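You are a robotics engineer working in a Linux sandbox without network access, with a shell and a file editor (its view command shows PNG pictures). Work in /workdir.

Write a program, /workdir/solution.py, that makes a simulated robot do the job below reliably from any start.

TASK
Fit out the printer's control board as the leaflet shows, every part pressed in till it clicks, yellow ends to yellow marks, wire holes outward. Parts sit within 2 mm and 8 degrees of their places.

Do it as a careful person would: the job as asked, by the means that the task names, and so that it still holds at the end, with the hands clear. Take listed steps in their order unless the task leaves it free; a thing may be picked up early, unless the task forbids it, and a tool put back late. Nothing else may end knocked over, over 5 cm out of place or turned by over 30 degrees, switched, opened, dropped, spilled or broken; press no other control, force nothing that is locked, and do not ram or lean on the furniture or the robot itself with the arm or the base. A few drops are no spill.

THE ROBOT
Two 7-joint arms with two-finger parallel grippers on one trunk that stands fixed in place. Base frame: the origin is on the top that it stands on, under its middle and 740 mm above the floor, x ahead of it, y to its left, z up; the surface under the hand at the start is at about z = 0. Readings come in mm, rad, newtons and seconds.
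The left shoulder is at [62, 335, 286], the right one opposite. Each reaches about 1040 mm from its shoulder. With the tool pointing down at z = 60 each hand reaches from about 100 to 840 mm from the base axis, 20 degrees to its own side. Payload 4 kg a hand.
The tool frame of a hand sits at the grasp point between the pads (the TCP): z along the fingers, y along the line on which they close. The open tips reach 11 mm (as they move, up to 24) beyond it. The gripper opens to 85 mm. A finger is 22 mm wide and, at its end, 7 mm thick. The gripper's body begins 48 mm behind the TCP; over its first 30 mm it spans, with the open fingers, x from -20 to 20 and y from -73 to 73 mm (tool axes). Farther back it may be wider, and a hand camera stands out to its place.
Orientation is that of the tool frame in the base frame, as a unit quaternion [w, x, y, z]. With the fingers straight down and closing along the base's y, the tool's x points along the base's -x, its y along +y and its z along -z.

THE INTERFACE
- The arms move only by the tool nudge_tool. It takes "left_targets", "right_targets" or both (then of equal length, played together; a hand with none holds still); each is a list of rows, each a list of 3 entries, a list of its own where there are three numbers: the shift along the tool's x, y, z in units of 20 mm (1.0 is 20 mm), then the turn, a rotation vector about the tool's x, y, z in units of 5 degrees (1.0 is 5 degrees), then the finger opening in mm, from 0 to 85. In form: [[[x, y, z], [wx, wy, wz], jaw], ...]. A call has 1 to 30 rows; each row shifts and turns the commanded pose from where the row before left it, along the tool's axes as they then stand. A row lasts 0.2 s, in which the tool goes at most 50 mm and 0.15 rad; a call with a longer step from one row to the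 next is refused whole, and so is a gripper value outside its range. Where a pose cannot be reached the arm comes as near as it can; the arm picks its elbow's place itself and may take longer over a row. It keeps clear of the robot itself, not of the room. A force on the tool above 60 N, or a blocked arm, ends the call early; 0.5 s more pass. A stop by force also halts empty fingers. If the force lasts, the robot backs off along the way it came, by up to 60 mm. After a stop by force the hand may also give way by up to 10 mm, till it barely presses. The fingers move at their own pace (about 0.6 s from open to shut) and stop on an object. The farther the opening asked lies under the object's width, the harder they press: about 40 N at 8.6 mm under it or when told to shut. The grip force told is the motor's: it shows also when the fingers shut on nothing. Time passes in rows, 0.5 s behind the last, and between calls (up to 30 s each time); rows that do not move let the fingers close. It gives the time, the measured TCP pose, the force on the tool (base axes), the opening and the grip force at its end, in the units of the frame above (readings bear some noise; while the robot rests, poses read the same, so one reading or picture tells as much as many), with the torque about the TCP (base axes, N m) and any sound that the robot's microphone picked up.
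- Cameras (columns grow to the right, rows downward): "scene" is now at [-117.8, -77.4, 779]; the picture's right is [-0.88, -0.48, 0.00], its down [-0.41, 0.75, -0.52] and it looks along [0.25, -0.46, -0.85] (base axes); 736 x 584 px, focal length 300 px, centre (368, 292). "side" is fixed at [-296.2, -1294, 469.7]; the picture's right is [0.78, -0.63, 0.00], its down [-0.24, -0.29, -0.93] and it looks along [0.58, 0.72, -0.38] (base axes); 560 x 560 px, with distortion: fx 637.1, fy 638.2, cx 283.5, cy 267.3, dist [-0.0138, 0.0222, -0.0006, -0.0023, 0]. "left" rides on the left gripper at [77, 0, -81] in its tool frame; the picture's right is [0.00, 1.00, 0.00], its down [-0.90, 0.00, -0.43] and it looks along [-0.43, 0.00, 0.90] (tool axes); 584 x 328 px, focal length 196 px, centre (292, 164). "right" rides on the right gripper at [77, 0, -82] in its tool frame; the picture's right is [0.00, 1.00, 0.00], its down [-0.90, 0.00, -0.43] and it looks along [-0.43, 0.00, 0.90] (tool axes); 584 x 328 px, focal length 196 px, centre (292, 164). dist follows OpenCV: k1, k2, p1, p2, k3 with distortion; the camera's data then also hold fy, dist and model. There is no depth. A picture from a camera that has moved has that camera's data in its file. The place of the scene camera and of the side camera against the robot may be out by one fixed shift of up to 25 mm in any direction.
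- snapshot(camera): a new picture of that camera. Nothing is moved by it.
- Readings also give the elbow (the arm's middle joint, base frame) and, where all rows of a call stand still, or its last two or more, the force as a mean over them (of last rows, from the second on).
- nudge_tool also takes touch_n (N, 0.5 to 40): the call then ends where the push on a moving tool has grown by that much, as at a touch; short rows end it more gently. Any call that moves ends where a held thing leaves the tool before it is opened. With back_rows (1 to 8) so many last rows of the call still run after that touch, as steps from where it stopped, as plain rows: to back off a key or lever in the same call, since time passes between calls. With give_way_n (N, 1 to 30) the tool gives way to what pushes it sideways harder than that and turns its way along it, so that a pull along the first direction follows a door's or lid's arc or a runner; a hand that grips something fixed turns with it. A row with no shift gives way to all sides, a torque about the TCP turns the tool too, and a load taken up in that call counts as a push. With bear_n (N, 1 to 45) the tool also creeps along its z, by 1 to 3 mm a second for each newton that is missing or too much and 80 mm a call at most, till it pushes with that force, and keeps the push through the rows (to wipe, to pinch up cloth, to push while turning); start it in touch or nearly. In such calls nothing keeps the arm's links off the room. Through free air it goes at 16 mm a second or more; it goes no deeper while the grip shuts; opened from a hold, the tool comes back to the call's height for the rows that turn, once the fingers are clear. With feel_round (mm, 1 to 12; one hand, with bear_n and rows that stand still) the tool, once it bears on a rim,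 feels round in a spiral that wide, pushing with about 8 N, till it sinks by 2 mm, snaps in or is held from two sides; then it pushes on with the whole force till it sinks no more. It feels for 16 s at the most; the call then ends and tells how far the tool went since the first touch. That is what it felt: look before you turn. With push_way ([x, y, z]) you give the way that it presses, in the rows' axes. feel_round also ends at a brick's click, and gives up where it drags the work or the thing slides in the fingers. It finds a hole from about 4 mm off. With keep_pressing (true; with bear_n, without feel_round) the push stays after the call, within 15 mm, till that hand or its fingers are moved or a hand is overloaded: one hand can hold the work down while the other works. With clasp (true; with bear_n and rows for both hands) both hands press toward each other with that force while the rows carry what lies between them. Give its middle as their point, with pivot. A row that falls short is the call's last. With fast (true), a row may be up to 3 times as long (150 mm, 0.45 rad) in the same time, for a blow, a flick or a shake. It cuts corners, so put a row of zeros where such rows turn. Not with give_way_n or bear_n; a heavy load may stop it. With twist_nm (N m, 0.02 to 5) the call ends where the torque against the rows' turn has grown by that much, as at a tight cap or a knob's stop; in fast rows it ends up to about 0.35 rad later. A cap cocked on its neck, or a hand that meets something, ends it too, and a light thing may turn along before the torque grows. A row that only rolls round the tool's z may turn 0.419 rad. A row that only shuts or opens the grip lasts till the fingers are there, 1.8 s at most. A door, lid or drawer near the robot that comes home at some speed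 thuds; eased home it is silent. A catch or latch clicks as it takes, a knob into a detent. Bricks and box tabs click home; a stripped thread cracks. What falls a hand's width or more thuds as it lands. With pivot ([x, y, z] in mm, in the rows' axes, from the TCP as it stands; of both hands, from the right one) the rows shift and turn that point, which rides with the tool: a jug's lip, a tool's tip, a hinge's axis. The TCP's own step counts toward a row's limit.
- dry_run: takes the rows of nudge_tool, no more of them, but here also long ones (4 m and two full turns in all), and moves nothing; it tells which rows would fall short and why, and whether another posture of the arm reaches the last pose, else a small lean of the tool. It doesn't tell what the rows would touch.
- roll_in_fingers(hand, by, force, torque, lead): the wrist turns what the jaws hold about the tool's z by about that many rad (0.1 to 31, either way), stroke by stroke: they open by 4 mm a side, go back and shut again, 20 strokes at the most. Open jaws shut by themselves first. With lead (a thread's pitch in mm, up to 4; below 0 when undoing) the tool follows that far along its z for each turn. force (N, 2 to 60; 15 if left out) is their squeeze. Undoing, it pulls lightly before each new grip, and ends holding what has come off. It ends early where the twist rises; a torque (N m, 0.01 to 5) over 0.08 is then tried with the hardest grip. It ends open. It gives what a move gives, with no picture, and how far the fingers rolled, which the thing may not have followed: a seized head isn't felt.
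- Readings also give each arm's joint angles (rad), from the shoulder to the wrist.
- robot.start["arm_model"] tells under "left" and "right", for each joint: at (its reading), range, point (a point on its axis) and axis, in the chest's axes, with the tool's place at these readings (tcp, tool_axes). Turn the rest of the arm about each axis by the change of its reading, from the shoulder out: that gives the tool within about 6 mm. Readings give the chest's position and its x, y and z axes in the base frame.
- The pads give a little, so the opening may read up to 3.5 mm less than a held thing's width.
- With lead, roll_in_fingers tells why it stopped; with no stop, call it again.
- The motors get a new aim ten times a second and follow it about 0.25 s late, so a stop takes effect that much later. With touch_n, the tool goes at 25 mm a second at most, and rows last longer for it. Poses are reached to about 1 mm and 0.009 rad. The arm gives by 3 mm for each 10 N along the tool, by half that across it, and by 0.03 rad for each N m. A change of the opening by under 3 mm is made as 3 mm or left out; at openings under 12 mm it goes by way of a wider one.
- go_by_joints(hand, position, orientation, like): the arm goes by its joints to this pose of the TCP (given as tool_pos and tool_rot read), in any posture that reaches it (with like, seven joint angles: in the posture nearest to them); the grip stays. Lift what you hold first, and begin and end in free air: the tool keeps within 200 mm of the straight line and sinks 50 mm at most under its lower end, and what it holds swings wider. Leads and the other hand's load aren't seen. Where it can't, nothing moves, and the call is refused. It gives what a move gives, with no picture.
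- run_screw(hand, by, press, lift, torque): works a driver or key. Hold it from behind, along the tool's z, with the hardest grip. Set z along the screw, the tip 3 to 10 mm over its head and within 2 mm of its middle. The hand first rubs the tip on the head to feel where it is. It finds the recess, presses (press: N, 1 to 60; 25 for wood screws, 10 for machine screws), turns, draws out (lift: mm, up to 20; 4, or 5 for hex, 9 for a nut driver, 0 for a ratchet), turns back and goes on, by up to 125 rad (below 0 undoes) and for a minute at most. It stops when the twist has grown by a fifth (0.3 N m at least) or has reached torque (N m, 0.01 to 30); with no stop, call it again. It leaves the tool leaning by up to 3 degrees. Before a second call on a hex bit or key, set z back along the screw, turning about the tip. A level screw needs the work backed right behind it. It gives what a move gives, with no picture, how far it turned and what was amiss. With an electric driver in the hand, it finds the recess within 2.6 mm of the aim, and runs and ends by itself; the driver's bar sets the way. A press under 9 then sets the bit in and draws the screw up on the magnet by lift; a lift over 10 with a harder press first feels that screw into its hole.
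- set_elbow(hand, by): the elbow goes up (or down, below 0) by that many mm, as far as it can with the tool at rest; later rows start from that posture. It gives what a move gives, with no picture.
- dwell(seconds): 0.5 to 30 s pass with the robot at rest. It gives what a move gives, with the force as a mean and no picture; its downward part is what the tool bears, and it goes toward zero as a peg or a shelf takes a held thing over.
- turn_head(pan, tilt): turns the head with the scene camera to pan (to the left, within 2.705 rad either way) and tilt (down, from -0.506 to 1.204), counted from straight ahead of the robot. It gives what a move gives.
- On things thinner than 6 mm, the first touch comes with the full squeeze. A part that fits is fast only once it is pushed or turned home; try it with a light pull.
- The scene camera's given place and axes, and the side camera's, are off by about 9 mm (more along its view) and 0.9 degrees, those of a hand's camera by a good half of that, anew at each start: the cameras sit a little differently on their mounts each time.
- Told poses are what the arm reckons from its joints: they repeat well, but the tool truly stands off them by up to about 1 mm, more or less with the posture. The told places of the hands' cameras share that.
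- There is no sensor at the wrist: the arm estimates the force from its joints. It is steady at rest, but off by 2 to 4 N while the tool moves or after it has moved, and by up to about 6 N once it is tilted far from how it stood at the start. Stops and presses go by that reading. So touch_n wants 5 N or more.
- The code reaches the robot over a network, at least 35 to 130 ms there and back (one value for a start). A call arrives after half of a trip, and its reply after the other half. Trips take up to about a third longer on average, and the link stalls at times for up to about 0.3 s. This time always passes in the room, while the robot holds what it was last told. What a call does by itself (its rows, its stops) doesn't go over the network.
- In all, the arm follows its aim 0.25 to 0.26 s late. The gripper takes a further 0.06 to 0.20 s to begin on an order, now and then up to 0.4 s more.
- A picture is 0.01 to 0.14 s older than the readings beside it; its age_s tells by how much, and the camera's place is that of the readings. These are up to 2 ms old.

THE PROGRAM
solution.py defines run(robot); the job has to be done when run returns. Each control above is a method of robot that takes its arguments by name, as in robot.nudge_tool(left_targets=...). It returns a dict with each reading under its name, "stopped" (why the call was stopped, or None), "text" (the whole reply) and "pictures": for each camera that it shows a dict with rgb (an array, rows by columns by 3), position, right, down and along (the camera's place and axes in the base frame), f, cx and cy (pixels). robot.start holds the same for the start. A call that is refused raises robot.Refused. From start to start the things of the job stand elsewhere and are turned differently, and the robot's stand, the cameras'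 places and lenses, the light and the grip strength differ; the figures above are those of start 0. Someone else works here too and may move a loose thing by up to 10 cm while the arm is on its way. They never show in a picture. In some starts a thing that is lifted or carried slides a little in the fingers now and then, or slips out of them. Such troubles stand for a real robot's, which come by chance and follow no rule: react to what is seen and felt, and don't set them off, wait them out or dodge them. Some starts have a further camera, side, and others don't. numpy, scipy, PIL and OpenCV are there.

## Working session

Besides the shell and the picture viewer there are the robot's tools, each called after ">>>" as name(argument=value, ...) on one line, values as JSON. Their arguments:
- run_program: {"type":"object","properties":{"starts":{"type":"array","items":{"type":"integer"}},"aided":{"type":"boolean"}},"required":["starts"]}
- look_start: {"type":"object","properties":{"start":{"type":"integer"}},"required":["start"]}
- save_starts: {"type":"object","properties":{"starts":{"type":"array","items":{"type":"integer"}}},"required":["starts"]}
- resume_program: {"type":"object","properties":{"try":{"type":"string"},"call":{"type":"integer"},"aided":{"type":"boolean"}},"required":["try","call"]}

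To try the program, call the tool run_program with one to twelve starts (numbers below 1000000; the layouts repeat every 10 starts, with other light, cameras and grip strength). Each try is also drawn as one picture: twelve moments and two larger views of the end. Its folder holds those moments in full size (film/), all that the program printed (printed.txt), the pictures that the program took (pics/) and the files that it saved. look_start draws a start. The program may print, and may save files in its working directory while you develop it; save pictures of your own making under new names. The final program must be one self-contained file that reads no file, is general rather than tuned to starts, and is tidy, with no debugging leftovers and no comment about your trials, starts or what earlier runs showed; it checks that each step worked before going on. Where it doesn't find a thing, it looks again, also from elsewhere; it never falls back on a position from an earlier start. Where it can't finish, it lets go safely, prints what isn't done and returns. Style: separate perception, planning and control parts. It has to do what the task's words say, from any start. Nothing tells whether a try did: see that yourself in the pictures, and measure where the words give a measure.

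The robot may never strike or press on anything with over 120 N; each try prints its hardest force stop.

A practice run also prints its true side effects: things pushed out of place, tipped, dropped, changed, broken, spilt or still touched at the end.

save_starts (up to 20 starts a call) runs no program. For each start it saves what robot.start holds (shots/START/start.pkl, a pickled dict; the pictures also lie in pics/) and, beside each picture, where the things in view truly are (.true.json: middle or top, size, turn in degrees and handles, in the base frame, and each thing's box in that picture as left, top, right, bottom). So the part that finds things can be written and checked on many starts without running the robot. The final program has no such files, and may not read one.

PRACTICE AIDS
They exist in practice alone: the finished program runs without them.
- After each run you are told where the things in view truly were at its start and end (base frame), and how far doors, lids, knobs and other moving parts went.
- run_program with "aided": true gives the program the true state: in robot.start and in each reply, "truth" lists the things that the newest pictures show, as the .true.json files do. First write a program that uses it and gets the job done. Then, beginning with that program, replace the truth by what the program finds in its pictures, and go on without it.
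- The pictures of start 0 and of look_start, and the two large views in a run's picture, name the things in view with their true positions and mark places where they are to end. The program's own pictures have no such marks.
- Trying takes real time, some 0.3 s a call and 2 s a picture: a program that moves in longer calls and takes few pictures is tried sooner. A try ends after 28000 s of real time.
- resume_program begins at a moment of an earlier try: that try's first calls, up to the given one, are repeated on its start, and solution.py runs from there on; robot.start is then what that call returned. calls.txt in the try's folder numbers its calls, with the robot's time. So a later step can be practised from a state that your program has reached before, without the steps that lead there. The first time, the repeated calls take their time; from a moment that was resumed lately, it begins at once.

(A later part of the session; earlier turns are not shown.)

```bash
cd /workdir; cat src/c_fit.py src/d_camera.py src/h_control.py
```

```text
# ======================================================================================
# Perception: drawing shapes and fitting them to pictures
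# ======================================================================================

@dataclass
class View:
    """A picture, its camera's pose and what the hand was doing."""
    rgb: np.ndarray
    camera: np.ndarray
    f: float
    centre: np.ndarray
    blur: float = 0.7
    tool: np.ndarray = None
    gap: float = 85.0
    hand: str = ''
    free: np.ndarray = None

    def project(self, points):
        p = apply(inverse(self.camera), points)
        return self.centre + self.f * p[..., :2] / np.maximum(p[..., 2:], 1.0)

    def rays(self, pixels):
        p = (np.asarray(pixels, float) - self.centre) / self.f
        return np.concatenate([p, np.ones_like(p[..., :1])], -1) @ self.camera[:3, :3].T

    def on_plane(self, pixels, z):
        r = self.rays(pixels)
        return self.camera[:3, 3] + r * ((z - self.camera[2, 3]) / np.minimum(r[..., 2:], -1e-3))

    def window(self, points, margin):
        """The pixel box (left, top, right, bottom) around these points."""
        uv = self.project(points)
        size = self.rgb.shape[1::-1]
        low = np.clip(np.floor(uv.min(0)) - margin, 0, size)
        high = np.clip(np.ceil(uv.max(0)) + margin, 0, size)
        return np.r_[low, high].astype(int)


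def crop(image, window):
    return image[window[1]:window[3], window[0]:window[2]]


def smooth(image, sigma):
    return cv2.GaussianBlur(image, (0, 0), sigma, borderType=cv2.BORDER_REPLICATE).reshape(image.shape)


def fill_in(image, weight, sigma):
    """Smooth estimate of the image from the pixels that carry weight."""
    stack = np.dstack([image * weight[..., None], weight]).astype(np.float32)
    small = cv2.resize(stack, None, fx=.25, fy=.25, interpolation=cv2.INTER_AREA)
    wide = cv2.resize(smooth(small, sigma), stack.shape[1::-1])
    stack = smooth(stack, sigma) + 0.01 * wide + 1e-6 * stack.mean((0, 1))
    return stack[..., :3] / np.maximum(stack[..., 3:], 1e-12)


def draw(view, window, bodies, fine=1):
    """Paints (shape, pose) bodies in order; gives face numbers per pixel and a table of the faces.

    A table row holds the body, the face's shade group, its material and its plane of inverse depth.
    """
    ids = np.zeros(((window[3] - window[1]) * fine, (window[2] - window[0]) * fine), np.uint16)
    table = [(-1, 0, -1, 0, 0, 0)]
    origin = (view.centre - window[:2] + 0.5) * fine - 0.5
    for body, (shape, at) in enumerate(bodies):
        seen = inverse(view.camera) @ at
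        eye = inverse(seen)[:3, 3]
        corners = apply(seen, shape.corners)
        uv = origin + view.f * fine * corners[..., :2] / np.maximum(corners[..., 2:], 1.0)
        shown = (corners[..., 2].min(1) > 5) & (uv.max(1) > 0).all(1) & (uv.min(1) < ids.shape[::-1]).all(1)
        uv = (uv * 16).astype(np.float32)
        height = np.stack([eye - shape.low, eye - shape.high], -1).reshape(-1, 6)
        facing = (height * (-1, 1, -1, 1, -1, 1) > 0.01) & shape.has_face
        for box in shape.back_to_front(eye):
            if not shown[box]:
                continue
            hull = None
            if shape.hulls[box] is not None:
                p = apply(seen, shape.hulls[box])
                hull = cv2.convexHull(((origin + view.f * fine * p[:, :2] / p[:, 2:]) * 16).astype(np.float32))
            for face in np.flatnonzero(facing[box]):
                polygon = uv[box, FACE_CORNERS[face]]
                if hull is not None:
                    polygon = cv2.intersectConvexConvex(polygon, hull)[1]
                    if polygon is None:
                        continue
                cv2.fillConvexPoly(ids, np.rint(polygon).astype(np.int32), len(table), cv2.LINE_8, 4)
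                table.append((body, 1 + 1000 * body + 6 * shape.group[box] + face, shape.material[box],
                              *(-seen[:3, face // 2] / height[box, face])))
    return ids, np.array(table)


class Comparison:
    """A drawing of bodies, coloured to match a window of a picture, and what is left over."""

    def __init__(self, view, window, bodies, soften=0.0, fine=3, backdrop=None, true_colours=False):
        self.view, self.window, self.bodies = view, window, bodies
        self.sigma = float(np.hypot(view.blur, soften))
        image = np.ascontiguousarray(crop(view.rgb, window))
        self.image = smooth(image, soften) if soften else image
        ids, self.table = draw(view, window, bodies, fine)
        self.ids = ids[fine // 2::fine, fine // 2::fine]
        _, first, label = np.unique(self.table[:, 1], return_index=True, return_inverse=True)
        self.materials = self.table[first, 2].astype(int)
        h, w, k = *image.shape[:2], len(first)
        cell = (np.arange(h * fine)[:, None] // fine * w + np.arange(w * fine) // fine) * k
        cover = np.bincount((cell + label[ids]).ravel(), minlength=h * w * k).astype(np.float32)
        self.cover = smooth(cover.reshape(h, w, k), self.sigma) / fine ** 2
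        self.trust = np.clip(1 - 4 * self.cover[..., self.materials == MATERIAL['any']].sum(-1), 0, 1)
        if view.free is not None:
            self.trust = self.trust * crop(view.free, window)
        self._colour(backdrop, true_colours)

    def _colour(self, backdrop, true_colours):
        """Flat colours for the faces; smooth ones for the background and the circuit board."""
        self.drawn = np.zeros_like(self.image)
        flat = (self.materials >= 0) & (self.materials != MATERIAL['pcb'])
        for ground in (self.materials < 0, self.materials == MATERIAL['pcb']):
            if ground.any():
                share = self.cover[..., ground].sum(-1)
                pure = np.clip(share * 25 - 24, 0, 1) * self.trust
                if backdrop is not None and ground[0]:
                    pure = pure * crop(backdrop, self.window)
                self.drawn += share[..., None] * fill_in(self.image, pure + 1e-9, 2 + self.sigma)
        a = self.cover[..., flat].reshape(-1, flat.sum())
        rows = np.flatnonzero(a.sum(1) > 0.02)
        rest = (self.image - self.drawn).reshape(-1, 3)[rows]
        usual = COLOURS[self.materials[flat]] * 0.8
        weight = self.trust.ravel()[rows]
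        colours = usual
        for _ in range(2):
            aw = a[rows].T * weight
            colours = np.linalg.solve(aw @ a[rows] + 0.3 * np.eye(len(usual)), aw @ rest + 0.3 * usual)
            weight = self.trust.ravel()[rows] / (1 + ((rest - a[rows] @ colours) ** 2).sum(1) / 0.5 ** 2)
        if true_colours:
            colours = nearest_shade(colours, self.materials[flat])
        self.colours = dict(zip(np.flatnonzero(flat), colours))
        self.drawn += (a @ colours.astype(np.float32)).reshape(self.image.shape)
        self.left = self.image - self.drawn
        self.error = (self.left ** 2).sum(-1)

    def cost(self, scale=0.3):
        return float((np.log1p(self.error / scale ** 2) * self.trust).sum())

    def normal_equations(self, body, scale=0.25):
        """For a small motion of one body, in its own frame."""
        h, w = self.ids.shape
        u, v = np.meshgrid((np.arange(w) + self.window[0] - self.view.centre[0]) / self.view.f,
                           (np.arange(h) + self.window[1] - self.view.centre[1]) / self.view.f)
        plane = (self.table[:, 3:] * (self.table[:, :1] == body))[self.ids]
        near = (plane[..., 0] * u + plane[..., 1] * v + plane[..., 2]).astype(np.float32)
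        near = cv2.dilate(near, np.ones((2 * int(1.5 * self.sigma + 1) + 1,) * 2, np.uint8))
        du, dv = (cv2.Sobel(self.drawn, cv2.CV_32F, i, 1 - i, ksize=1) / 2 for i in (1, 0))
        use = (near > 0) & ((du ** 2 + dv ** 2).sum(-1) > (0.03 / self.sigma) ** 2) & (self.trust > 0)
        u, v, near, du, dv = u[use], v[use], near[use], du[use], dv[use]
        to_body = inverse(self.bodies[body][1]) @ self.view.camera
        points = apply(to_body, np.c_[u, v, np.ones_like(u)] / near[:, None])
        slope = np.stack([du, dv, -du * u[:, None] - dv * v[:, None]], -1)
        slope = -(self.view.f * near)[:, None, None] * slope @ to_body[:3, :3].T
        jacobian = np.concatenate([slope, np.cross(points[:, None], slope)], -1).reshape(-1, 6)
        weight = np.repeat(self.trust[use] / (scale ** 2 + self.error[use]), 3) / max(1.0, self.sigma ** 2)
        weighted = jacobian.T * weight
        return weighted @ jacobian, weighted @ self.left[use].ravel()


def fit_pose(shape, start, views, softens, prior=None, scenery=None, windows=None, **options):
    """Refines a shape's pose in the views. prior(pose) gives an offset and its stiffness.

    Returns the pose, its information matrix (in the shape's frame) and the last comparisons.
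    """
    at = start
    for soften in softens:
        for _ in range(4):
            info, pull, seen = np.zeros((6, 6)), np.zeros(6), []
            for i, view in enumerate(views):
                window = windows[i] if windows else view.window(apply(at, shape.outline), int(7 + 3 * soften))
                if min(window[2:] - window[:2]) < 8:
                    continue
                bodies = (scenery[i] if scenery else []) + [(shape, at)]
                seen.append(Comparison(view, window, bodies, soften, 2 if soften > 1 else 3, **options))
                h, g = seen[-1].normal_equations(len(bodies) - 1)
                info, pull = info + h, pull + g
            stiffness = np.diag([1e-2] * 3 + [1.0] * 3)
            if prior:
                offset, held = prior(at)
                stiffness, pull = stiffness + held, pull - held @ offset
            step = np.linalg.solve(info + stiffness, pull)
            size = np.linalg.norm(step[:3]) + shape.radius * np.linalg.norm(step[3:])
            at = at @ twist(step * min(1, (3 + 3 * soften) / (size + 1e-9)))
            if size < 0.06 + 0.3 * soften:
                break
    return at, info, seen


def held_near(anchor, mm, degrees):
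    """A prior that holds a pose near `anchor`, by so much along and about the base's axes."""
    spread = np.r_[np.broadcast_to(mm, 3), np.radians(np.broadcast_to(degrees, 3))]

    def prior(at):
        axes = np.kron(np.eye(2), at[:3, :3])
        return -untwist(inverse(at) @ anchor), axes.T @ np.diag(spread ** -2.0) @ axes
    return prior


CAMERA_MOUNT = shift(77, 0, -81.5) @ turn(EY, -25.5) @ turn(EZ, 90)


def tip_reach(gap):
    """How far the finger tips stand beyond the TCP; they swing on links of 57.5 mm."""
    return np.sqrt(57.5 ** 2 - (gap / 2 - 5.7) ** 2) - 33.0


def gripper_blocks(gap):
    """Convex blocks, in the tool frame, that cover the gripper as its camera sees it. The pads come first."""
    y, z = gap / 2, tip_reach(gap)

    def prism(x, *outline):
        return np.array([(side * x, *corner) for side in (-1, 1) for corner in outline])
    finger = [prism(11, (y, z), (y + 7, z), (y + 7, z - 38), (y, z - 38)),
              prism(7.5, (y + 6, z - 3), (y + 10, z - 4), (y + 14, z - 25), (y + 19, z - 42), (y + 6, z - 52)),
              prism(13.5, (y + 2, z - 41), (y + 8, z - 34), (y + 28, z - 44), (y + 33, z - 50), (y + 4, z - 57)),
              prism(19.5, (y + 1, z - 44), (y + 8, z - 38), (y + 15, z - 45), (20, -84), (6, -80)),
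              prism(8, (y + 21, z - 47), (y + 33, z - 45), (74 + y / 20, -72), (58, -95), (20, -80))]
    return [block * (1, side, 1) for block in finger for side in (1, -1)] + [prism(30, (-38, -62), (38, -62), (38, -90), (-38, -90))]


def clear_of_gripper(view, margin):
    """Mask of the pixels that the gripper leaves free."""
    hidden = np.zeros(view.rgb.shape[:2], np.uint8)
    for block in gripper_blocks(view.gap):
        cv2.fillConvexPoly(hidden, cv2.convexHull(np.rint(view.project(apply(view.tool, block))).astype(np.int32)), 1)
    return 1 - cv2.dilate(hidden, np.ones((2 * margin + 1,) * 2, np.uint8)).astype(np.float32)


class HandCamera:
    """What has been found out about a hand's camera."""

    def __init__(self, hand):
        self.hand, self.mount, self.blur = hand, CAMERA_MOUNT.copy(), 0.6

    def view(self, picture, tool, gap):
        rgb = np.asarray(picture['rgb'])
        hsv = cv2.cvtColor(rgb[:190], cv2.COLOR_RGB2HSV)
        grey = np.median(rgb[:190][(hsv[..., 1] < 45) & (hsv[..., 2] > 60) & (hsv[..., 2] < 170)], axis=0)
        view = View(rgb / np.float32(grey), tool @ self.mount, picture['f'],
                    np.array([picture['cx'], picture['cy']]) - 0.5, self.blur, tool, gap, self.hand)
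        view.free = clear_of_gripper(view, 3)
        return view

    def aimed(self, target, distance, azimuth, lean, ray=12.0):
        """Tool pose that has the target so far from the camera, `ray` degrees off the tool's z."""
        tool = tool_pointing(azimuth, lean)
        spot = self.mount[:3, 3] + distance * turn(EY, -ray)[:3, 2]
        return shift(target - apply(tool, spot)) @ tool


# ======================================================================================
# Control: moving an arm
# ======================================================================================

class Trouble(Exception):
    """A step did not go as planned."""


class Arm:
    """One arm: its readings, its camera and its plain moves."""

    def __init__(self, robot, readings, hand):
        self.robot, self.readings, self.hand = robot, readings, hand
        self.chain = Chain(robot.start['arm_model'][hand], np.array(readings['chest position']))
        self.jaw = min(85.0, self.gap)
        self.load = None
        self.camera = HandCamera(hand)
        self.reading_offsets = []

    def _reading(self, name):
        return np.array(self.readings[f'{self.hand}_{name}'], float)

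    @property
    def tool(self):
        w, x, y, z = self._reading('tool_rot')
        return pose(Rotation.from_quat([x, y, z, w]).as_matrix(), self._reading('tool_pos'))

    @property
    def joints(self):
        return self._reading('joint angles')

    @property
    def gap(self):
        return float(self._reading('finger_gap'))

    @property
    def force(self):
        return self._reading('wrist_force')

    def balls(self):
        """The whole arm as balls."""
        hand = hand_balls(self.gap)
        links = self.chain.link_balls(self.chain.forward(self.joints)[0])[0]
        return np.vstack([self.chain.column, links, placed(hand[hand[:, 3] > 7], self.tool)])

    def _call(self, control, **arguments):
        try:
            reply = getattr(self.robot, control)(**arguments)
        except self.robot.Refused as refusal:
            raise Trouble(f'{control} was refused: {refusal}') from None
        self.readings.update(reply)
        return reply

    def run_rows(self, steps, **options):
        """Steps are poses, each relative to the one before."""
        rows = [[(v[:3] / 20).tolist(), (np.degrees(v[3:]) / 5).tolist(), float(self.jaw)] for v in map(untwist, steps)]
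        return self._call('nudge_tool', **{f'{self.hand}_targets': rows}, **options)

    def follow(self, tools, **options):
        """Goes through the poses, one row each."""
        for i in range(0, len(tools), 30):
            part = [tools[i - 1] if i else self.tool] + list(tools[i:i + 30])
            reply = self.run_rows([inverse(a) @ b for a, b in zip(part, part[1:])], **options)
            if reply['stopped']:
                break
        return reply

    def line(self, goal, step=45.0, **options):
        return self.follow(straight(self.tool, goal, step), **options)

    def settle_at(self, goal, within=0.12):
        """Takes out what is left of the way to a pose."""
        for _ in range(3):
            mm, degrees = apart(self.tool, goal)
            if mm < within and degrees < 2 * within:
                break
            self.line(goal, 10)

    def swing(self, postures):
        """Goes through the postures by the joints, in steps short enough to be taken straight."""
        for goal in postures:
            start = self.joints
            for q in self.chain.split(start, goal):
                tool = self.chain.forward(q)[2][0]
                x, y, z, w = Rotation.from_matrix(tool[:3, :3]).as_quat().tolist()
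                reply = self._call('go_by_joints', hand=self.hand, position=tool[:3, 3].tolist(),
                                   orientation=[w, x, y, z], like=q.tolist())
                if reply['stopped']:
                    raise Trouble(f'the {self.hand} arm was stopped: {reply["stopped"]}')

    def open_to(self, gap, rows=2):
        self.jaw = float(np.clip(gap, 0, 85))
        return self.run_rows([np.eye(4)] * rows)

    def look(self):
        """A new picture; the camera's told pose is the finer reading of where the hand is."""
        picture = self.robot.snapshot(camera=self.hand)['pictures'][self.hand]
        left, _, right = np.linalg.svd(np.c_[picture['right'], picture['down'], picture['along']])
        tool = pose(left @ right, picture['position']) @ inverse(CAMERA_MOUNT)
        self.reading_offsets.append(self.tool[:3, 3] - tool[:3, 3])
        tool = shift(np.median(self.reading_offsets, axis=0)) @ tool
        return self.camera.view(picture, tool, self.gap)
```

```bash
cd /workdir; cat src/f_plan.py
```

```text
# ======================================================================================
# Planning: the arms, the room they move in, and ways through it
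# ======================================================================================

HANDS = ('left', 'right')
PAD_WIDTH, PAD_LENGTH, PAD_THICK = 22.0, 37.5, 7.0
CLUTTER_TOP = 62.0


def finger_balls(gap):
    """One finger with its links as balls (x, y, z, radius) in the tool frame."""
    y, z = gap / 2, tip_reach(gap)
    across = np.linspace(-11, 11, 7)
    balls = [(x, y + dy, z, 0) for x in across for dy in (0.8, PAD_THICK)]
    balls += [(x, y + dy, z - back, 0) for x in (-11, 11) for dy in (0.8, PAD_THICK) for back in (5, 10, 16, 23, 30, 37)]
    for side in (-1, 1):
        balls += [(5 * side, y + 7, z - 24, 6), (6 * side, y + 11, z - 34, 7), (12 * side, y + 7.5, z - 46, 8),
                  (9 * side, y + 25, z - 51, 8), (9 * side, 52 + y / 4, -62, 11), (9 * side, 50, -85, 14)]
    return np.array(balls)


def hand_balls(gap):
    finger = finger_balls(gap)
    body = [(0, y, -69, 22) for y in (-24, 0, 24)] + [(0, 0, z, 43) for z in (-112, -145)]
    body += [(x, y, z, 13) for x, z in ((88, -84), (68, -95)) for y in (-11, 11)] + [(48, 0, -112, 16)]
    body += [(52, y, -166, 22) for y in (-26, 0, 26)] + [(0, 0, z, 45) for z in (-185, -225, -265, -309)]
    return np.vstack([finger, finger * (1, -1, 1, 1), body])


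def placed(balls, at):
    """Balls carried by one pose or by a stack of poses."""
    centres = balls[:, :3] @ np.swapaxes(at[..., :3, :3], -1, -2) + at[..., None, :3, 3]
    return np.concatenate([centres, np.broadcast_to(balls[:, 3:], centres.shape[:-1] + (1,))], -1)


class Solids:
    """Turned boxes, for asking how far balls keep clear of them."""

    def __init__(self, items=()):
        self.items = list(items)
        self.to_box = np.array([inverse(at) for at, _ in self.items], np.float32).reshape(-1, 4, 4)
        self.half = np.array([half for _, half in self.items], np.float32).reshape(-1, 3)

    def __add__(self, other):
        return Solids(self.items + other.items)

    @staticmethod
    def block(low, high, at=np.eye(4)):
        low, high = np.asarray(low, float), np.asarray(high, float)
        return Solids([(at @ shift((low + high) / 2), (high - low) / 2)])

    @staticmethod
    def of(shape, at):
        return Solids((at @ shift((low + high) / 2), (high - low) / 2)
                      for low, high in zip(shape.low, shape.high) if min(high - low) > 0.8)

    def corners(self):
        return np.array([apply(at, (2 * CORNER_BITS - 1) * half) for at, half in self.items]).reshape(-1, 8, 3)

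    def near(self, point, distance):
        if not self.items:
            return self
        return Solids(itertools.compress(self.items, self._distances(np.array([point]), slice(None))[0] < distance))

    def _distances(self, points, which):
        to_box = self.to_box[which]
        local = (points.astype(np.float32) @ to_box[:, :3, :3].reshape(-1, 3).T).reshape(len(points), -1, 3)
        out = np.abs(local + to_box[:, :3, 3]) - self.half[which]
        x, y, z = np.moveaxis(out, -1, 0)
        inside = np.minimum(np.maximum(np.maximum(x, y), z), 0)
        return np.sqrt(np.maximum(x, 0) ** 2 + np.maximum(y, 0) ** 2 + np.maximum(z, 0) ** 2) + inside

    def clearance(self, balls, enough=40.0):
        """For each ball the gap to the nearest box, up to `enough`."""
        flat = balls.reshape(-1, 4)
        out = np.full(len(flat), enough)
        if self.items and len(flat):
            middle = (flat[:, :3].min(0) + flat[:, :3].max(0)) / 2
            span = (np.linalg.norm(flat[:, :3] - middle, axis=1) + flat[:, 3]).max()
            near = self._distances(middle[None], slice(None))[0] < span + enough
            for i in range(0, len(flat) if near.any() else 0, 4000):
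                part = flat[i:i + 4000]
                out[i:i + 4000] = np.minimum(self._distances(part[:, :3], near).min(1) - part[:, 3], enough)
        return out.reshape(balls.shape[:-1])


def ball_gaps(a, b):
    """Least gap between the sets of balls a[..., n, 4] and b[..., m, 4]."""
    d = a[..., :, None, :3] - b[..., None, :, :3]
    return (np.sqrt((d * d).sum(-1)) - a[..., :, None, 3] - b[..., None, :, 3]).min((-1, -2))


class Chain:
    """Kinematics of one arm, from the robot's own model of it."""

    SWIVELS = np.radians([-70, -50, -32, -15, 0, 15, 32, 50, 70])

    def __init__(self, model, chest):
        points = np.vstack([model['point'], model['tcp']]).astype(float)
        axes, tool = np.array(model['axis'], float), np.array(model['tool_axes']).T
        for i, angle in enumerate(model['at']):
            rot = Rotation.from_rotvec(-unit(axes[i]) * angle).as_matrix()
            points[i + 1:] = (points[i + 1:] - points[i]) @ rot.T + points[i]
            axes[i + 1:], tool = axes[i + 1:] @ rot.T, rot @ tool
        self.points, self.axes, self.tool = points + chest, np.round(axes), np.round(tool)
        self.limits = np.array(model['range'])
        self.shoulder = np.r_[self.points[0, :2], self.points[1, 2]]
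        self.upper, self.fore, self.wrist = np.diff(self.points[1::2, 2])
        self.column = np.array([(*self.shoulder[:2], z, 47) for z in range(0, 150, 21)]
                               + [(*self.shoulder[:2], z, 58) for z in (185, 235, 286)], float)
        self._cross = [np.cross(np.eye(3), axis) for axis in self.axes]

    def forward(self, q):
        """Joint points, joint axes and tool poses for a stack of postures."""
        q = np.atleast_2d(q)
        rot, points, axes = np.tile(np.eye(3), (len(q), 1, 1)), [np.tile(self.points[0], (len(q), 1))], []
        for i, k in enumerate(self._cross):
            axes.append(rot @ self.axes[i])
            rot = rot @ (np.eye(3) + np.sin(q[:, i, None, None]) * k + (1 - np.cos(q[:, i, None, None])) * (k @ k))
            points.append(points[-1] + rot @ (self.points[i + 1] - self.points[i]))
        tools = np.tile(np.eye(4), (len(q), 1, 1))
        tools[:, :3, :3], tools[:, :3, 3] = rot @ self.tool, points[-1]
        return np.stack(points, 1), np.stack(axes, 1), tools

    def refine(self, q, goal, rounds=3):
        """Nearby postures that reach the goal, and which of them do."""
        q = np.atleast_2d(q)
        for i in range(rounds + 1):
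            points, axes, tools = self.forward(q)
            spin = goal[..., :3, :3] @ np.swapaxes(tools[:, :3, :3], 1, 2)
            miss = np.c_[(goal[..., :3, 3] - points[:, 7]) / 300, Rotation.from_matrix(spin).as_rotvec()]
            if i < rounds:
                j = np.concatenate([np.cross(axes, points[:, 7:] - points[:, :7]) / 300, axes], 2)
                q = q + (j @ np.linalg.solve(np.swapaxes(j, 1, 2) @ j + 1e-4 * np.eye(6), miss[..., None]))[..., 0]
        return q, np.abs(miss).max(1) < 0.004

    def slack(self, q):
        """Distance of each posture from the nearest joint limit, or from a stretched elbow."""
        return np.minimum(np.minimum(q - self.limits[:, 0], self.limits[:, 1] - q).min(-1), q[..., 3] - 0.2)

    def wrist_slack(self, tools):
        """How far the wrist stays inside its range of distances from the shoulder."""
        d = np.linalg.norm(tools[..., :3, 3] - self.wrist * tools[..., :3, 2] - self.shoulder, axis=-1)
        return np.minimum(d - 264, self.upper + self.fore - 12 - d)

    def in_range(self, points):
        return np.abs(np.linalg.norm(points[:, :2] - self.shoulder[:2], axis=1) - 410) < 290

    def postures(self, goal):
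        """Elbow-up postures for a tool pose."""
        if self.wrist_slack(goal) < 0:
            return np.zeros((0, 7))
        line = goal[:3, 3] - self.wrist * goal[:3, 2] - self.shoulder
        d, n = np.linalg.norm(line), unit(line)
        up = unit(EZ - n[2] * n)
        along = (self.upper ** 2 - self.fore ** 2 + d * d) / (2 * d)
        elbow = along * n + np.sqrt(self.upper ** 2 - along ** 2) * (
            np.cos(self.SWIVELS)[:, None] * up + np.sin(self.SWIVELS)[:, None] * np.cross(n, up))
        upper, fore = elbow / self.upper, (line - elbow) / self.fore
        hinge = np.cross(upper, fore)
        hinge /= np.linalg.norm(hinge, axis=1, keepdims=True)
        shoulder, forearm = (np.stack([np.cross(hinge, z), hinge, z], 2) for z in (upper, fore))
        wrist = np.swapaxes(forearm, 1, 2) @ goal[:3, :3] @ self.tool.T

        def zyz(m, s):
            return np.c_[np.arctan2(s * m[:, 1, 2], s * m[:, 0, 2]), s * np.arccos(np.clip(m[:, 2, 2], -1, 1)),
                         np.arctan2(s * m[:, 2, 1], -s * m[:, 2, 0])]
        bend = np.arccos((upper * fore).sum(1))
        q = np.vstack([np.c_[zyz(shoulder, a), bend, zyz(wrist, b)] for a in (1, -1) for b in (1, -1)])
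        q = q * self.axes.sum(1)
        q = q[(self.slack(q) > 0) & (np.abs(q[:, 2]) < 2.0)]
        if len(q):
            q, reached = self.refine(q, goal)
            q = q[reached & (self.slack(q) > 0.05)]
        return q

    def split(self, start, goal):
        """Postures on the straight way in joint space, between which the tool strays little."""
        q = np.linspace(start, goal, 9)
        at = self.forward(q)[0][:, 7]
        stray = np.linalg.norm(at - np.linspace(at[0], at[-1], 9), axis=1).max()
        if stray < 110 and at[:, 2].min() > at[[0, -1], 2].min() - 25 and np.abs(goal - start).max() < 2.6:
            return [goal]
        return self.split(start, q[4]) + self.split(q[4], goal)

    def link_balls(self, points):
        """Upper arm and forearm as balls, for a stack of joint points."""
        balls = [np.c_[points[:, a] + s * (points[:, b] - points[:, a]), np.full(len(points), r)]
                 for a, b, s, r in [(1, 3, s, 54) for s in (.25, .42, .6, .8)] + [(1, 3, 1, 66)]
                 + [(3, 5, s, 50) for s in (.2, .4, .6, .8)] + [(3, 5, 1, 58)]]
        return np.stack(balls, 1)


class Motion:
    """Ways for one arm past the furniture, the things on the bench, the robot's body and the other arm."""

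    def __init__(self, chain, furniture, clutter, other_arm, gap, load=None):
        self.chain, self.furniture, self.clutter, self.other = chain, furniture, clutter, other_arm
        hand = hand_balls(gap)
        tips = np.array([(x, s * (gap / 2 + 3.5), tip_reach(gap) - back, 8)
                         for x in (-6, 6) for s in (-1, 1) for back in (4, 16, 30)])
        self.hand = np.vstack([hand[hand[:, 3] > 7], tips] + ([] if load is None else [load]))
        self.random = np.random.default_rng(0)

    def arm_room(self, q):
        """Least gap of the upper arm and forearm to anything."""
        points, _, tools = self.chain.forward(q)
        links = self.chain.link_balls(points)
        hand = placed(self.hand[self.hand[:, 2] > -250], tools)
        return np.min([self.furniture.clearance(links).min(1), (links[..., 2] - links[..., 3]).min(1) - 50,
                       ball_gaps(links, self.other), ball_gaps(links[:, 6:], self.chain.column),
                       ball_gaps(hand, links[:, :3])], axis=0)

    def hand_room(self, tools, low=False):
        """Least gap of the hand; unless it works `low`, it has to stay above all that lies on the bench."""
        hand = placed(self.hand, np.asarray(tools))
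        height = (hand[..., 2] - hand[..., 3]).min(1)
        below = np.minimum(height, self.clutter.clearance(hand).min(1)) if low else height - CLUTTER_TOP
        return np.min([self.furniture.clearance(hand).min(1), ball_gaps(hand, self.other),
                       ball_gaps(hand, self.chain.column), below], axis=0)

    def room(self, q):
        return np.minimum(self.arm_room(q), self.hand_room(self.chain.forward(q)[2]))

    def ranked(self, goal, q_now, margin=10):
        """Postures for a pose, the best first."""
        q = self.chain.postures(goal)
        if not len(q):
            return q
        room = self.arm_room(q)
        cost = (0.25 * np.abs(q - q_now).sum(1) - self.chain.forward(q)[0][:, 3, 2] / 80 - room / 40
                + 10 * np.maximum(0, 0.35 - self.chain.slack(q)) + 1.5 * np.maximum(0, 0.35 - np.abs(q[:, 5])))
        return q[np.argsort(cost)][room[np.argsort(cost)] > margin]

    def follow(self, q, tools):
        """The posture at the end of a list of tool poses, or None where the arm can't keep up."""
        out, least = [q], min(0.03, self.chain.slack(q) - 0.03)
        for tool in tools:
            q, reached = self.chain.refine(q, tool)
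            if not reached[0] or self.chain.slack(q)[0] < least or np.abs(q[0] - out[-1]).max() > 0.6:
                return None
            out.append(q[0])
        return out[-1] if self.arm_room(np.array(out[1:])).min() > 3 else None

    def line_free(self, a, b, margin=10):
        """Whether the hand can go straight from a to b, never much nearer to things than at its ends."""
        tools = np.array([a] + straight(a, b, 8))
        room = self.hand_room(tools, low=True)
        away = 2.5 * np.arange(len(tools))
        need = np.minimum(margin, np.minimum(room[0] - 1.5 + away, room[-1] - 1.5 + away[::-1]))
        return bool((room >= need).all())

    def way_out(self, tool, q):
        """A pose above the clutter that the hand reaches in a straight line, with its posture."""
        if self.hand_room([tool])[0] > 18:
            return tool, q
        ways = [EZ, unit(EZ - tool[:3, 2]), -tool[:3, 2]]
        ways += [unit(EZ + slope * turn(EZ, a)[:3, 0]) for slope in (0.5, 1.5) for a in range(0, 360, 45)]
        lengths = np.arange(10, 190, 10)
        for need in (22, 12):
            for way in ways:
                ends = np.array([shift(way * length) @ tool for length in lengths])
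                free = ends[self.hand_room(ends) > need]
                if len(free) and self.line_free(tool, free[0]):
                    end = self.follow(q, straight(tool, free[0]))
                    if end is not None:
                        return free[0], end
        return None

    def plan(self, tool, q, goal):
        """Legs from here to the goal: ('line', pose) or ('swing', postures). None if there is no way."""
        mm, degrees = apart(tool, goal)
        if mm < 160 and degrees < 50 and self.line_free(tool, goal):
            end = self.follow(q, straight(tool, goal))
            if end is not None and (self.chain.slack(end) > 0.15 or mm + degrees < 40):
                return [('line', goal)]
        leave = self.way_out(tool, q)
        for posture in self.ranked(goal, q)[:6] if leave else ():
            arrive = self.way_out(goal, posture)
            route = arrive and self.route(leave[1], arrive[1])
            if route:
                return [('line', leave[0])] * (leave[0] is not tool) + [('swing', route), ('line', goal)]
        return None

    def _open(self, a, b, needs):
        """Whether the straight way between two postures is free; less room is asked near its given ends."""
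        q = np.linspace(a, b, int(np.abs(b - a).max() / 0.06) + 2)
        need = np.min([room + 60 * np.abs(q - end).max(1) for end, room in needs] + [np.full(len(q), 25)], axis=0)
        return bool((self.room(q[::4]) >= need[::4]).all() and (self.room(q) >= need).all())

    def route(self, start, goal):
        """Postures from start to goal with free straight ways between them, or None."""
        needs = [(q, min(room, 25) - 8) for q, room in zip((start, goal), self.room(np.array([start, goal])))]
        if self._open(start, goal, needs):
            return [goal]
        trees = [[(start, None)], [(goal, None)]]
        for attempt in range(160):
            spread = 0.15 + attempt / 120
            q = start + self.random.uniform(0, 1) * (goal - start) + self.random.normal(0, spread, 7)
            q = np.clip(q, self.chain.limits[:, 0] + 0.1, self.chain.limits[:, 1] - 0.1)
            if self.chain.slack(q) < 0.05 or self.room(q)[0] < 28:
                continue
            links = []
            for tree in trees:
                nearest = sorted(tree, key=lambda node: np.abs(node[0] - q).sum())[:2]
                parent = next((node for node in nearest if self._open(node[0], q, needs)), None)
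                if parent is not None:
                    tree.append((q, parent))
                    links.append(parent)
            if len(links) == 2:
                halves = [[], []]
                for half, node in zip(halves, links):
                    while node is not None:
                        half.append(node[0])
                        node = node[1]
                return (halves[0][::-1] + [q] + halves[1])[1:]
        return None
```

```bash
cd /workdir; cat src/g_grasp.py src/g_moves.py
```

```text
# ======================================================================================
# Planning: grasps
# ======================================================================================

CELL = 0.4
ACROSS, ALONG = np.arange(-17, 17.01, CELL), np.arange(-8, 24, CELL)
BOX_EDGES = np.array([(a, b) for a in range(8) for b in range(a) if a ^ b in (1, 2, 4)])
APPROACHES = np.arange(0, 360, 4)
MOST_TILT = 70


def grip_frame(handle, approach):
    """Tool axes at the handle's middle, in the part's frame."""
    y = np.eye(3)[handle.axis]
    z = turn(y, approach)[:3, :3] @ (EX if handle.axis == 2 else -EZ)
    return pose(np.c_[np.cross(y, z), y, z], handle.middle)


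def sections(corners, near, far):
    """Outlines (x, z) of what boxes have between y = near and y = far."""
    a, b = corners[:, BOX_EDGES[:, 0]], corners[:, BOX_EDGES[:, 1]]
    run = b[..., 1] - a[..., 1]
    cuts = np.sort((np.array([near, far]) - a[..., 1:2]) / np.where(np.abs(run) < 1e-6, 1e-6, run)[..., None])
    inside = (cuts[..., 1] > 0) & (cuts[..., 0] < 1)
    points = (a[:, :, None] + np.clip(cuts, 0, 1)[..., None] * (b - a)[:, :, None])[..., ::2]
    return [cv2.convexHull(p[keep].reshape(-1, 2).astype(np.float32))[:, 0] for p, keep in zip(points, inside) if keep.any()]


class PadMap:
    """For one way of closing, maps over the pad's place: its middle line ACROSS and its tip ALONG the tool."""

    ORIGIN = np.array([ACROSS[0] - 16, ALONG[0] - 42])
    SIZE = (int((np.ptp(ALONG) + 47) / CELL), int((np.ptp(ACROSS) + 32) / CELL))
    PAD = (int(PAD_WIDTH / CELL), int(PAD_LENGTH / CELL))

    @classmethod
    def paint(cls, outlines, approach):
        image = np.zeros(cls.SIZE, np.uint8)
        rot = turn(EY, -approach)[:3:2, :3:2]
        for outline in outlines:
            points = (outline @ rot.T - cls.ORIGIN) / CELL * 8
            cv2.fillConvexPoly(image, np.rint(points).astype(np.int32), 1, cv2.LINE_8, 3)
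        return image

    @classmethod
    def _cut(cls, image):
        left, top = np.rint((np.array([ACROSS[0], ALONG[0]]) - cls.ORIGIN) / CELL).astype(int)
        return image[top:top + len(ALONG), left:left + len(ACROSS)]

    @classmethod
    def clearance(cls, outlines, approach):
        distance = cv2.distanceTransform(1 - cls.paint(outlines, approach), cv2.DIST_L2, 3) * CELL
        kernel = np.ones(cls.PAD[::-1], np.uint8)
        return np.minimum(cls._cut(cv2.erode(distance, kernel, anchor=(cls.PAD[0] // 2, cls.PAD[1] - 1))), 4.0)

    @classmethod
    def sums(cls, image):
        anchor = (cls.PAD[0] // 2, cls.PAD[1] - 1)
        return cls._cut(cv2.boxFilter(image.astype(np.float32), -1, cls.PAD, anchor=anchor, normalize=False)) * CELL ** 2


def finger_outlines(handle, corners, opening, first=0.4):
    """Outlines of the boxes (corners in the part's frame) that lie in the way of either finger."""
    corners = apply(inverse(grip_frame(handle, 0)), corners)
    near, far = handle.width / 2 + first, handle.width / 2 + opening + PAD_THICK + 0.8
    return sections(corners, near, far) + sections(corners, -far, -near)


@dataclass
class Grasp:
    """Where the tool is in the part's frame when the fingers hold it."""
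    handle: Handle
    tool: np.ndarray
    cost: float
    margins: tuple = ()

    def flipped(self):
        return Grasp(self.handle, self.tool @ turn(EZ, 180), self.cost, self.margins)


@functools.lru_cache(maxsize=None)
def hold_cost(kind, handle, approach):
    """How poorly the pads would hold, for each of their places."""
    frame = inverse(grip_frame(handle, 0))
    face = sections(apply(frame, np.where(CORNER_BITS, handle.high, handle.low))[None], -1, 1)
    image = PadMap.paint(face, approach)
    area = PadMap.sums(image)
    own = PadMap.clearance(finger_outlines(handle, kind.shape.corners, 3), approach)
    cost = 60 / (area + 1) + 0.02 * np.abs(ACROSS) + margin_cost(own + 0.3)
    return np.where(area > 9, cost, np.inf).astype(np.float16)


def margin_cost(margin):
    return np.where(margin > 0.5, 1.5 * np.maximum(2.2 - margin, 0) ** 2 - 0.05 * margin + 0.2, np.inf)


def tilt_of(tool):
    return np.degrees(np.arccos(np.clip(-tool[..., 2, 2], -1, 1)))


def grasps(kind, ends, seating=False):
    """The grasps that suit a part at all of the ends, best first. An end is (pose, solids, opening)."""
    found = []
    for handle in kind.handles:
        lever = np.linalg.norm((handle.middle - kind.weight_at)[:2])
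        if seating and lever > 20:
            continue
        tilts = np.array([[tilt_of(at @ grip_frame(handle, a)) for a in APPROACHES] for at, _, _ in ends])
        usable = np.flatnonzero(tilts.max(0) <= MOST_TILT)
        if not len(usable):
            continue
        outlines = [finger_outlines(handle, apply(inverse(at), solids.near(apply(at, handle.middle), 60).corners()), opening, -0.5)
                    for at, solids, opening in ends]
        for i in usable:
            margins = [PadMap.clearance(o, APPROACHES[i]) for o in outlines]
            cost = hold_cost(kind, handle, APPROACHES[i]) + sum(margin_cost(m) for m in margins)
            row, column = np.unravel_index(cost.argmin(), cost.shape)
            if np.isfinite(cost[row, column]):
                tool = grip_frame(handle, APPROACHES[i]) @ shift(ACROSS[column], 0, ALONG[row] - tip_reach(handle.width))
                found.append(Grasp(handle, tool, cost[row, column] + lever / 80 + ((tilts[:, i] / 60) ** 2).sum(),
                                   tuple(m[row, column] for m in margins)))
    return sorted(found, key=lambda grasp: grasp.cost)


# ======================================================================================
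# Planning: moves that take a part from where it lies to its seat
# ======================================================================================

PICK_OPENING, RELEASE_OPENING = 6.0, 2.5
EXTRA_MOVE = 3.0
YAWS = np.array([turn(EZ, a) for a in range(0, 360, 15)])


@dataclass(eq=False)
class Part:
    kind: Kind
    pose: np.ndarray
    seat: Seat = None
    doubt: float = 6.0

    @property
    def centre(self):
        return apply(self.pose, self.kind.middle)

    def solids(self):
        shape = self.kind.shape
        if self.seat or self.kind is BRIDGE:
            return Solids.of(shape, self.pose)
        return Solids.block(shape.outline[0] - self.doubt, shape.outline[-1] + self.doubt, self.pose)


@dataclass
class Bench:
    """All that is known of the bench: tall furniture, low fixtures, the board, the parts and bare spots."""
    furniture: Solids = field(default_factory=Solids)
    fixtures: Solids = field(default_factory=Solids)
    board: np.ndarray = None
    parts: list = field(default_factory=list)
    spots: np.ndarray = None

    def clutter(self, without=None):
        solids = self.fixtures + (Solids() if self.board is None else Solids.of(BOARD, self.board))
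        return Solids(solids.items + [item for part in self.parts if part is not without for item in part.solids().items])


@dataclass
class Move:
    """One pick and place: the part goes from `start` to `end`, into the seat if one is given."""
    hand: str
    grasp: Grasp
    start: np.ndarray
    end: np.ndarray
    cost: float
    seat: Seat = None
    opening: float = PICK_OPENING


def bench_top(at):
    """The top near a pose. The finger tips may come closer to it than to other things."""
    return Solids.block((-160, -160, -30), (160, 160, -1.1), shift(at[0, 3], at[1, 3], 0))


def hover_over(tools):
    return shift(0, 0, 10) @ tools @ shift(0, 0, -26)


def body_balls(gap):
    balls = hand_balls(gap)
    return balls[balls[:, 3] > 0]


def clears_top(tool, gap):
    balls = placed(body_balls(gap), tool)
    return (balls[:, 2] - balls[:, 3]).min() > 4


def both_ways(found):
    return [grasp for one in found for grasp in (one, one.flipped())]


@functools.lru_cache(maxsize=None)
def turnovers(kind, first, second):
    """Grasps that take a part from one of its rests to another, on the open bench."""
    rests = kind.steady_rests[first], kind.steady_rests[second]
    found = grasps(kind, [(rest, bench_top(rest), PICK_OPENING) for rest in rests])
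    return [g for g in both_ways(found) if all(clears_top(rest @ g.tool, g.handle.width + 12) for rest in rests)]


class MovePlanner:
    """Finds the next move of one part: into its seat, or to a spot where it can be taken better."""

    def __init__(self, bench, motions, part, seat, shunned=()):
        self.bench, self.motions, self.part, self.seat, self.kind = bench, motions, part, seat, part.kind
        self.clutter = bench.clutter(without=part)
        self.shunned = shunned
        self.goals = [bench.board @ seat.pose @ turn(EZ, a) for a in (0, 180)[:1 + self.kind.reversible]]

    def strain(self, hand, tools, gap):
        """For tool poses, a cost that grows as the hand gets cramped; infinite where it doesn't fit."""
        motion, out = self.motions[hand], np.full(len(tools), np.inf)
        slack = np.minimum(motion.chain.wrist_slack(tools), motion.chain.wrist_slack(hover_over(tools)))
        keep = np.flatnonzero(slack > 0)
        if len(keep):
            body = body_balls(gap)
            balls = np.concatenate([placed(body, tools[keep]), placed(body[body[:, 3] > 10], hover_over(tools[keep]))], 1)
            low = np.minimum(self.clutter.clearance(balls, 12).min(1), (balls[..., 2] - balls[..., 3]).min(1))
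            tall = np.minimum(self.bench.furniture.clearance(balls).min(1), ball_gaps(balls, motion.other))
            tall = np.minimum(tall, ball_gaps(balls, motion.chain.column))
            cost = sum(np.maximum(1 - room / ample, 0) ** 2 for room, ample in ((low, 8), (tall, 35), (slack[keep], 30)))
            out[keep] = np.where((low > 1.5) & (tall > 7), 2 * cost, np.inf)
        return out

    def reaches(self, hand, tool):
        motion = self.motions[hand]
        return all(len(motion.ranked(at, np.zeros(7))) for at in (tool, hover_over(tool)))

    def _rate(self, hand, found, at, opening):
        tools = np.array([at @ grasp.tool for grasp in found]).reshape(-1, 4, 4)
        widths = np.array([grasp.handle.width for grasp in found])
        costs = np.zeros(len(found))
        for width in set(widths):
            costs[widths == width] = self.strain(hand, tools[widths == width], width + 2 * opening)
        for other_hand, tool in self.shunned:
            if other_hand == hand:
                costs += [3.0 * (apart(tool, t)[0] < 15 and apart(tool, t)[1] < 12) for t in tools]
        return costs

    def _options(self, found, ends, hands=HANDS, count=5):
        """The best few (cost, hand, grasp) that fit at all the ends (pose, opening)."""
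        rated = []
        for hand in hands:
            costs = np.array([grasp.cost for grasp in found]) + sum(self._rate(hand, found, *end) for end in ends)
            rated += [(cost, hand, grasp) for cost, grasp in zip(costs, found) if np.isfinite(cost)]
        rated.sort(key=lambda option: option[0])
        usable = (o for o in rated if all(self.reaches(o[1], at @ o[2].tool) for at, _ in ends))
        return list(itertools.islice(usable, count))

    def _here(self, opening):
        return self.part.pose, self.clutter + bench_top(self.part.pose), opening

    def _direct(self, opening):
        moves = []
        for goal in self.goals:
            found = both_ways(grasps(self.kind, [self._here(opening), (goal, self.clutter, RELEASE_OPENING)], seating=True))
            for cost, hand, grasp in self._options(found, [(self.part.pose, opening), (goal, RELEASE_OPENING)], count=1):
                moves.append(Move(hand, grasp, self.part.pose, goal, cost, self.seat, opening))
        return min(moves, key=lambda move: move.cost, default=None)

    def _onward(self):
        """For each steady rest the best ways on from it: (cost to the end, hand, grasp)."""
        rests = self.kind.steady_rests
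        ways = [[] for _ in rests]
        for rest, out in zip(rests, ways):
            for goal in self.goals:
                found = grasps(self.kind, [(rest, bench_top(rest), PICK_OPENING), (goal, self.clutter, RELEASE_OPENING)], seating=True)
                found = [g for g in both_ways(found) if clears_top(rest @ g.tool, g.handle.width + 12)]
                for hand in HANDS:
                    out += self._options(found, [(goal, RELEASE_OPENING)], [hand], 3)
        finish = [min(out, key=lambda way: way[0], default=None) for out in ways]
        for first, second in itertools.product(range(len(rests)), repeat=2):
            if finish[second]:
                cost, hand, _ = finish[second]
                ways[first] += [(cost + EXTRA_MOVE + g.cost, hand, g) for g in turnovers(self.kind, first, second)[:3]]
        return [sorted(out, key=lambda way: way[0])[:7] for out in ways]

    def _spots(self):
        spots = np.c_[self.bench.spots, np.zeros((len(self.bench.spots), 2))]
        room = (self.clutter + self.bench.furniture).clearance(spots + (0, 0, 8, 0), 150)
        spots = spots[room > (40 if self.kind is not BRIDGE else 30), :3]
        return spots[np.argsort(np.linalg.norm(spots - self.bench.board[:3, 3], axis=1))]

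    def _set_down(self, hand, grasp, rest, ways):
        """The best (cost, pose) for laying the part down so that one of the ways on can follow."""
        spots = self._spots[self.motions[hand].chain.in_range(self._spots)]
        spots = spots[np.unique(np.geomspace(1, len(spots), 36).astype(int) - 1)] if len(spots) else spots
        poses = np.array([shift(spot) @ YAWS @ rest for spot in spots]).reshape(-1, 4, 4)
        if not len(poses):
            return None
        room = (self.clutter + self.bench.furniture).clearance(placed(self.kind.balls(), poses)).min(1)
        cost = np.where(room > 14, np.linalg.norm(poses[:, :2, 3] - self.bench.board[:2, 3], axis=1) / 800, np.inf)
        cost += self.strain(hand, poses @ grasp.tool, grasp.handle.width + 2 * PICK_OPENING)
        poses, cost = poses[np.isfinite(cost)], cost[np.isfinite(cost)]
        best = None
        for onward, next_hand, next_grasp in ways:
            if best and onward + cost.min() > best[0] - 0.2:
                break
            total = cost + onward + sum(self.strain(next_hand, turned @ next_grasp.tool, next_grasp.handle.width + 12) / 2
                                        for turned in (poses @ shift(-3, -3, 0), poses @ shift(3, 3, 0)))
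            for i in np.argsort(total)[:8]:
                if total[i] < (best[0] if best else np.inf) and self.reaches(hand, poses[i] @ grasp.tool) \
                        and self.reaches(next_hand, poses[i] @ next_grasp.tool):
                    best = total[i], poses[i]
        return best

    def _staged(self, opening, to_beat):
        firsts, best = [], None
        for rest, ways in zip(self.kind.steady_rests, self._onward):
            if ways and EXTRA_MOVE + ways[0][0] < to_beat:
                found = both_ways(grasps(self.kind, [self._here(opening), (rest, bench_top(rest), PICK_OPENING)]))
                found = [g for g in found if clears_top(rest @ g.tool, g.handle.width + 12)]
                for hand in HANDS:
                    firsts += [(EXTRA_MOVE + cost, hand, grasp, rest, ways)
                               for cost, _, grasp in self._options(found, [(self.part.pose, opening)], [hand], 2)]
        for cost, hand, grasp, rest, ways in sorted(firsts, key=lambda first: first[0] + first[4][0][0]):
            if cost + ways[0][0] > (best.cost - 0.6 if best else to_beat):
                break
            place = self._set_down(hand, grasp, rest, ways)
            if place and cost + place[0] < (best.cost if best else to_beat):
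                best = Move(hand, grasp, self.part.pose, place[1], cost + place[0], None, opening)
        return best

    def next_move(self):
        for opening in (PICK_OPENING, 2.5):
            direct = self._direct(opening)
            if direct and direct.cost < EXTRA_MOVE + 1:
                return direct
            move = self._staged(opening, direct.cost if direct else np.inf) or direct
            if move:
                return move
        return None
```

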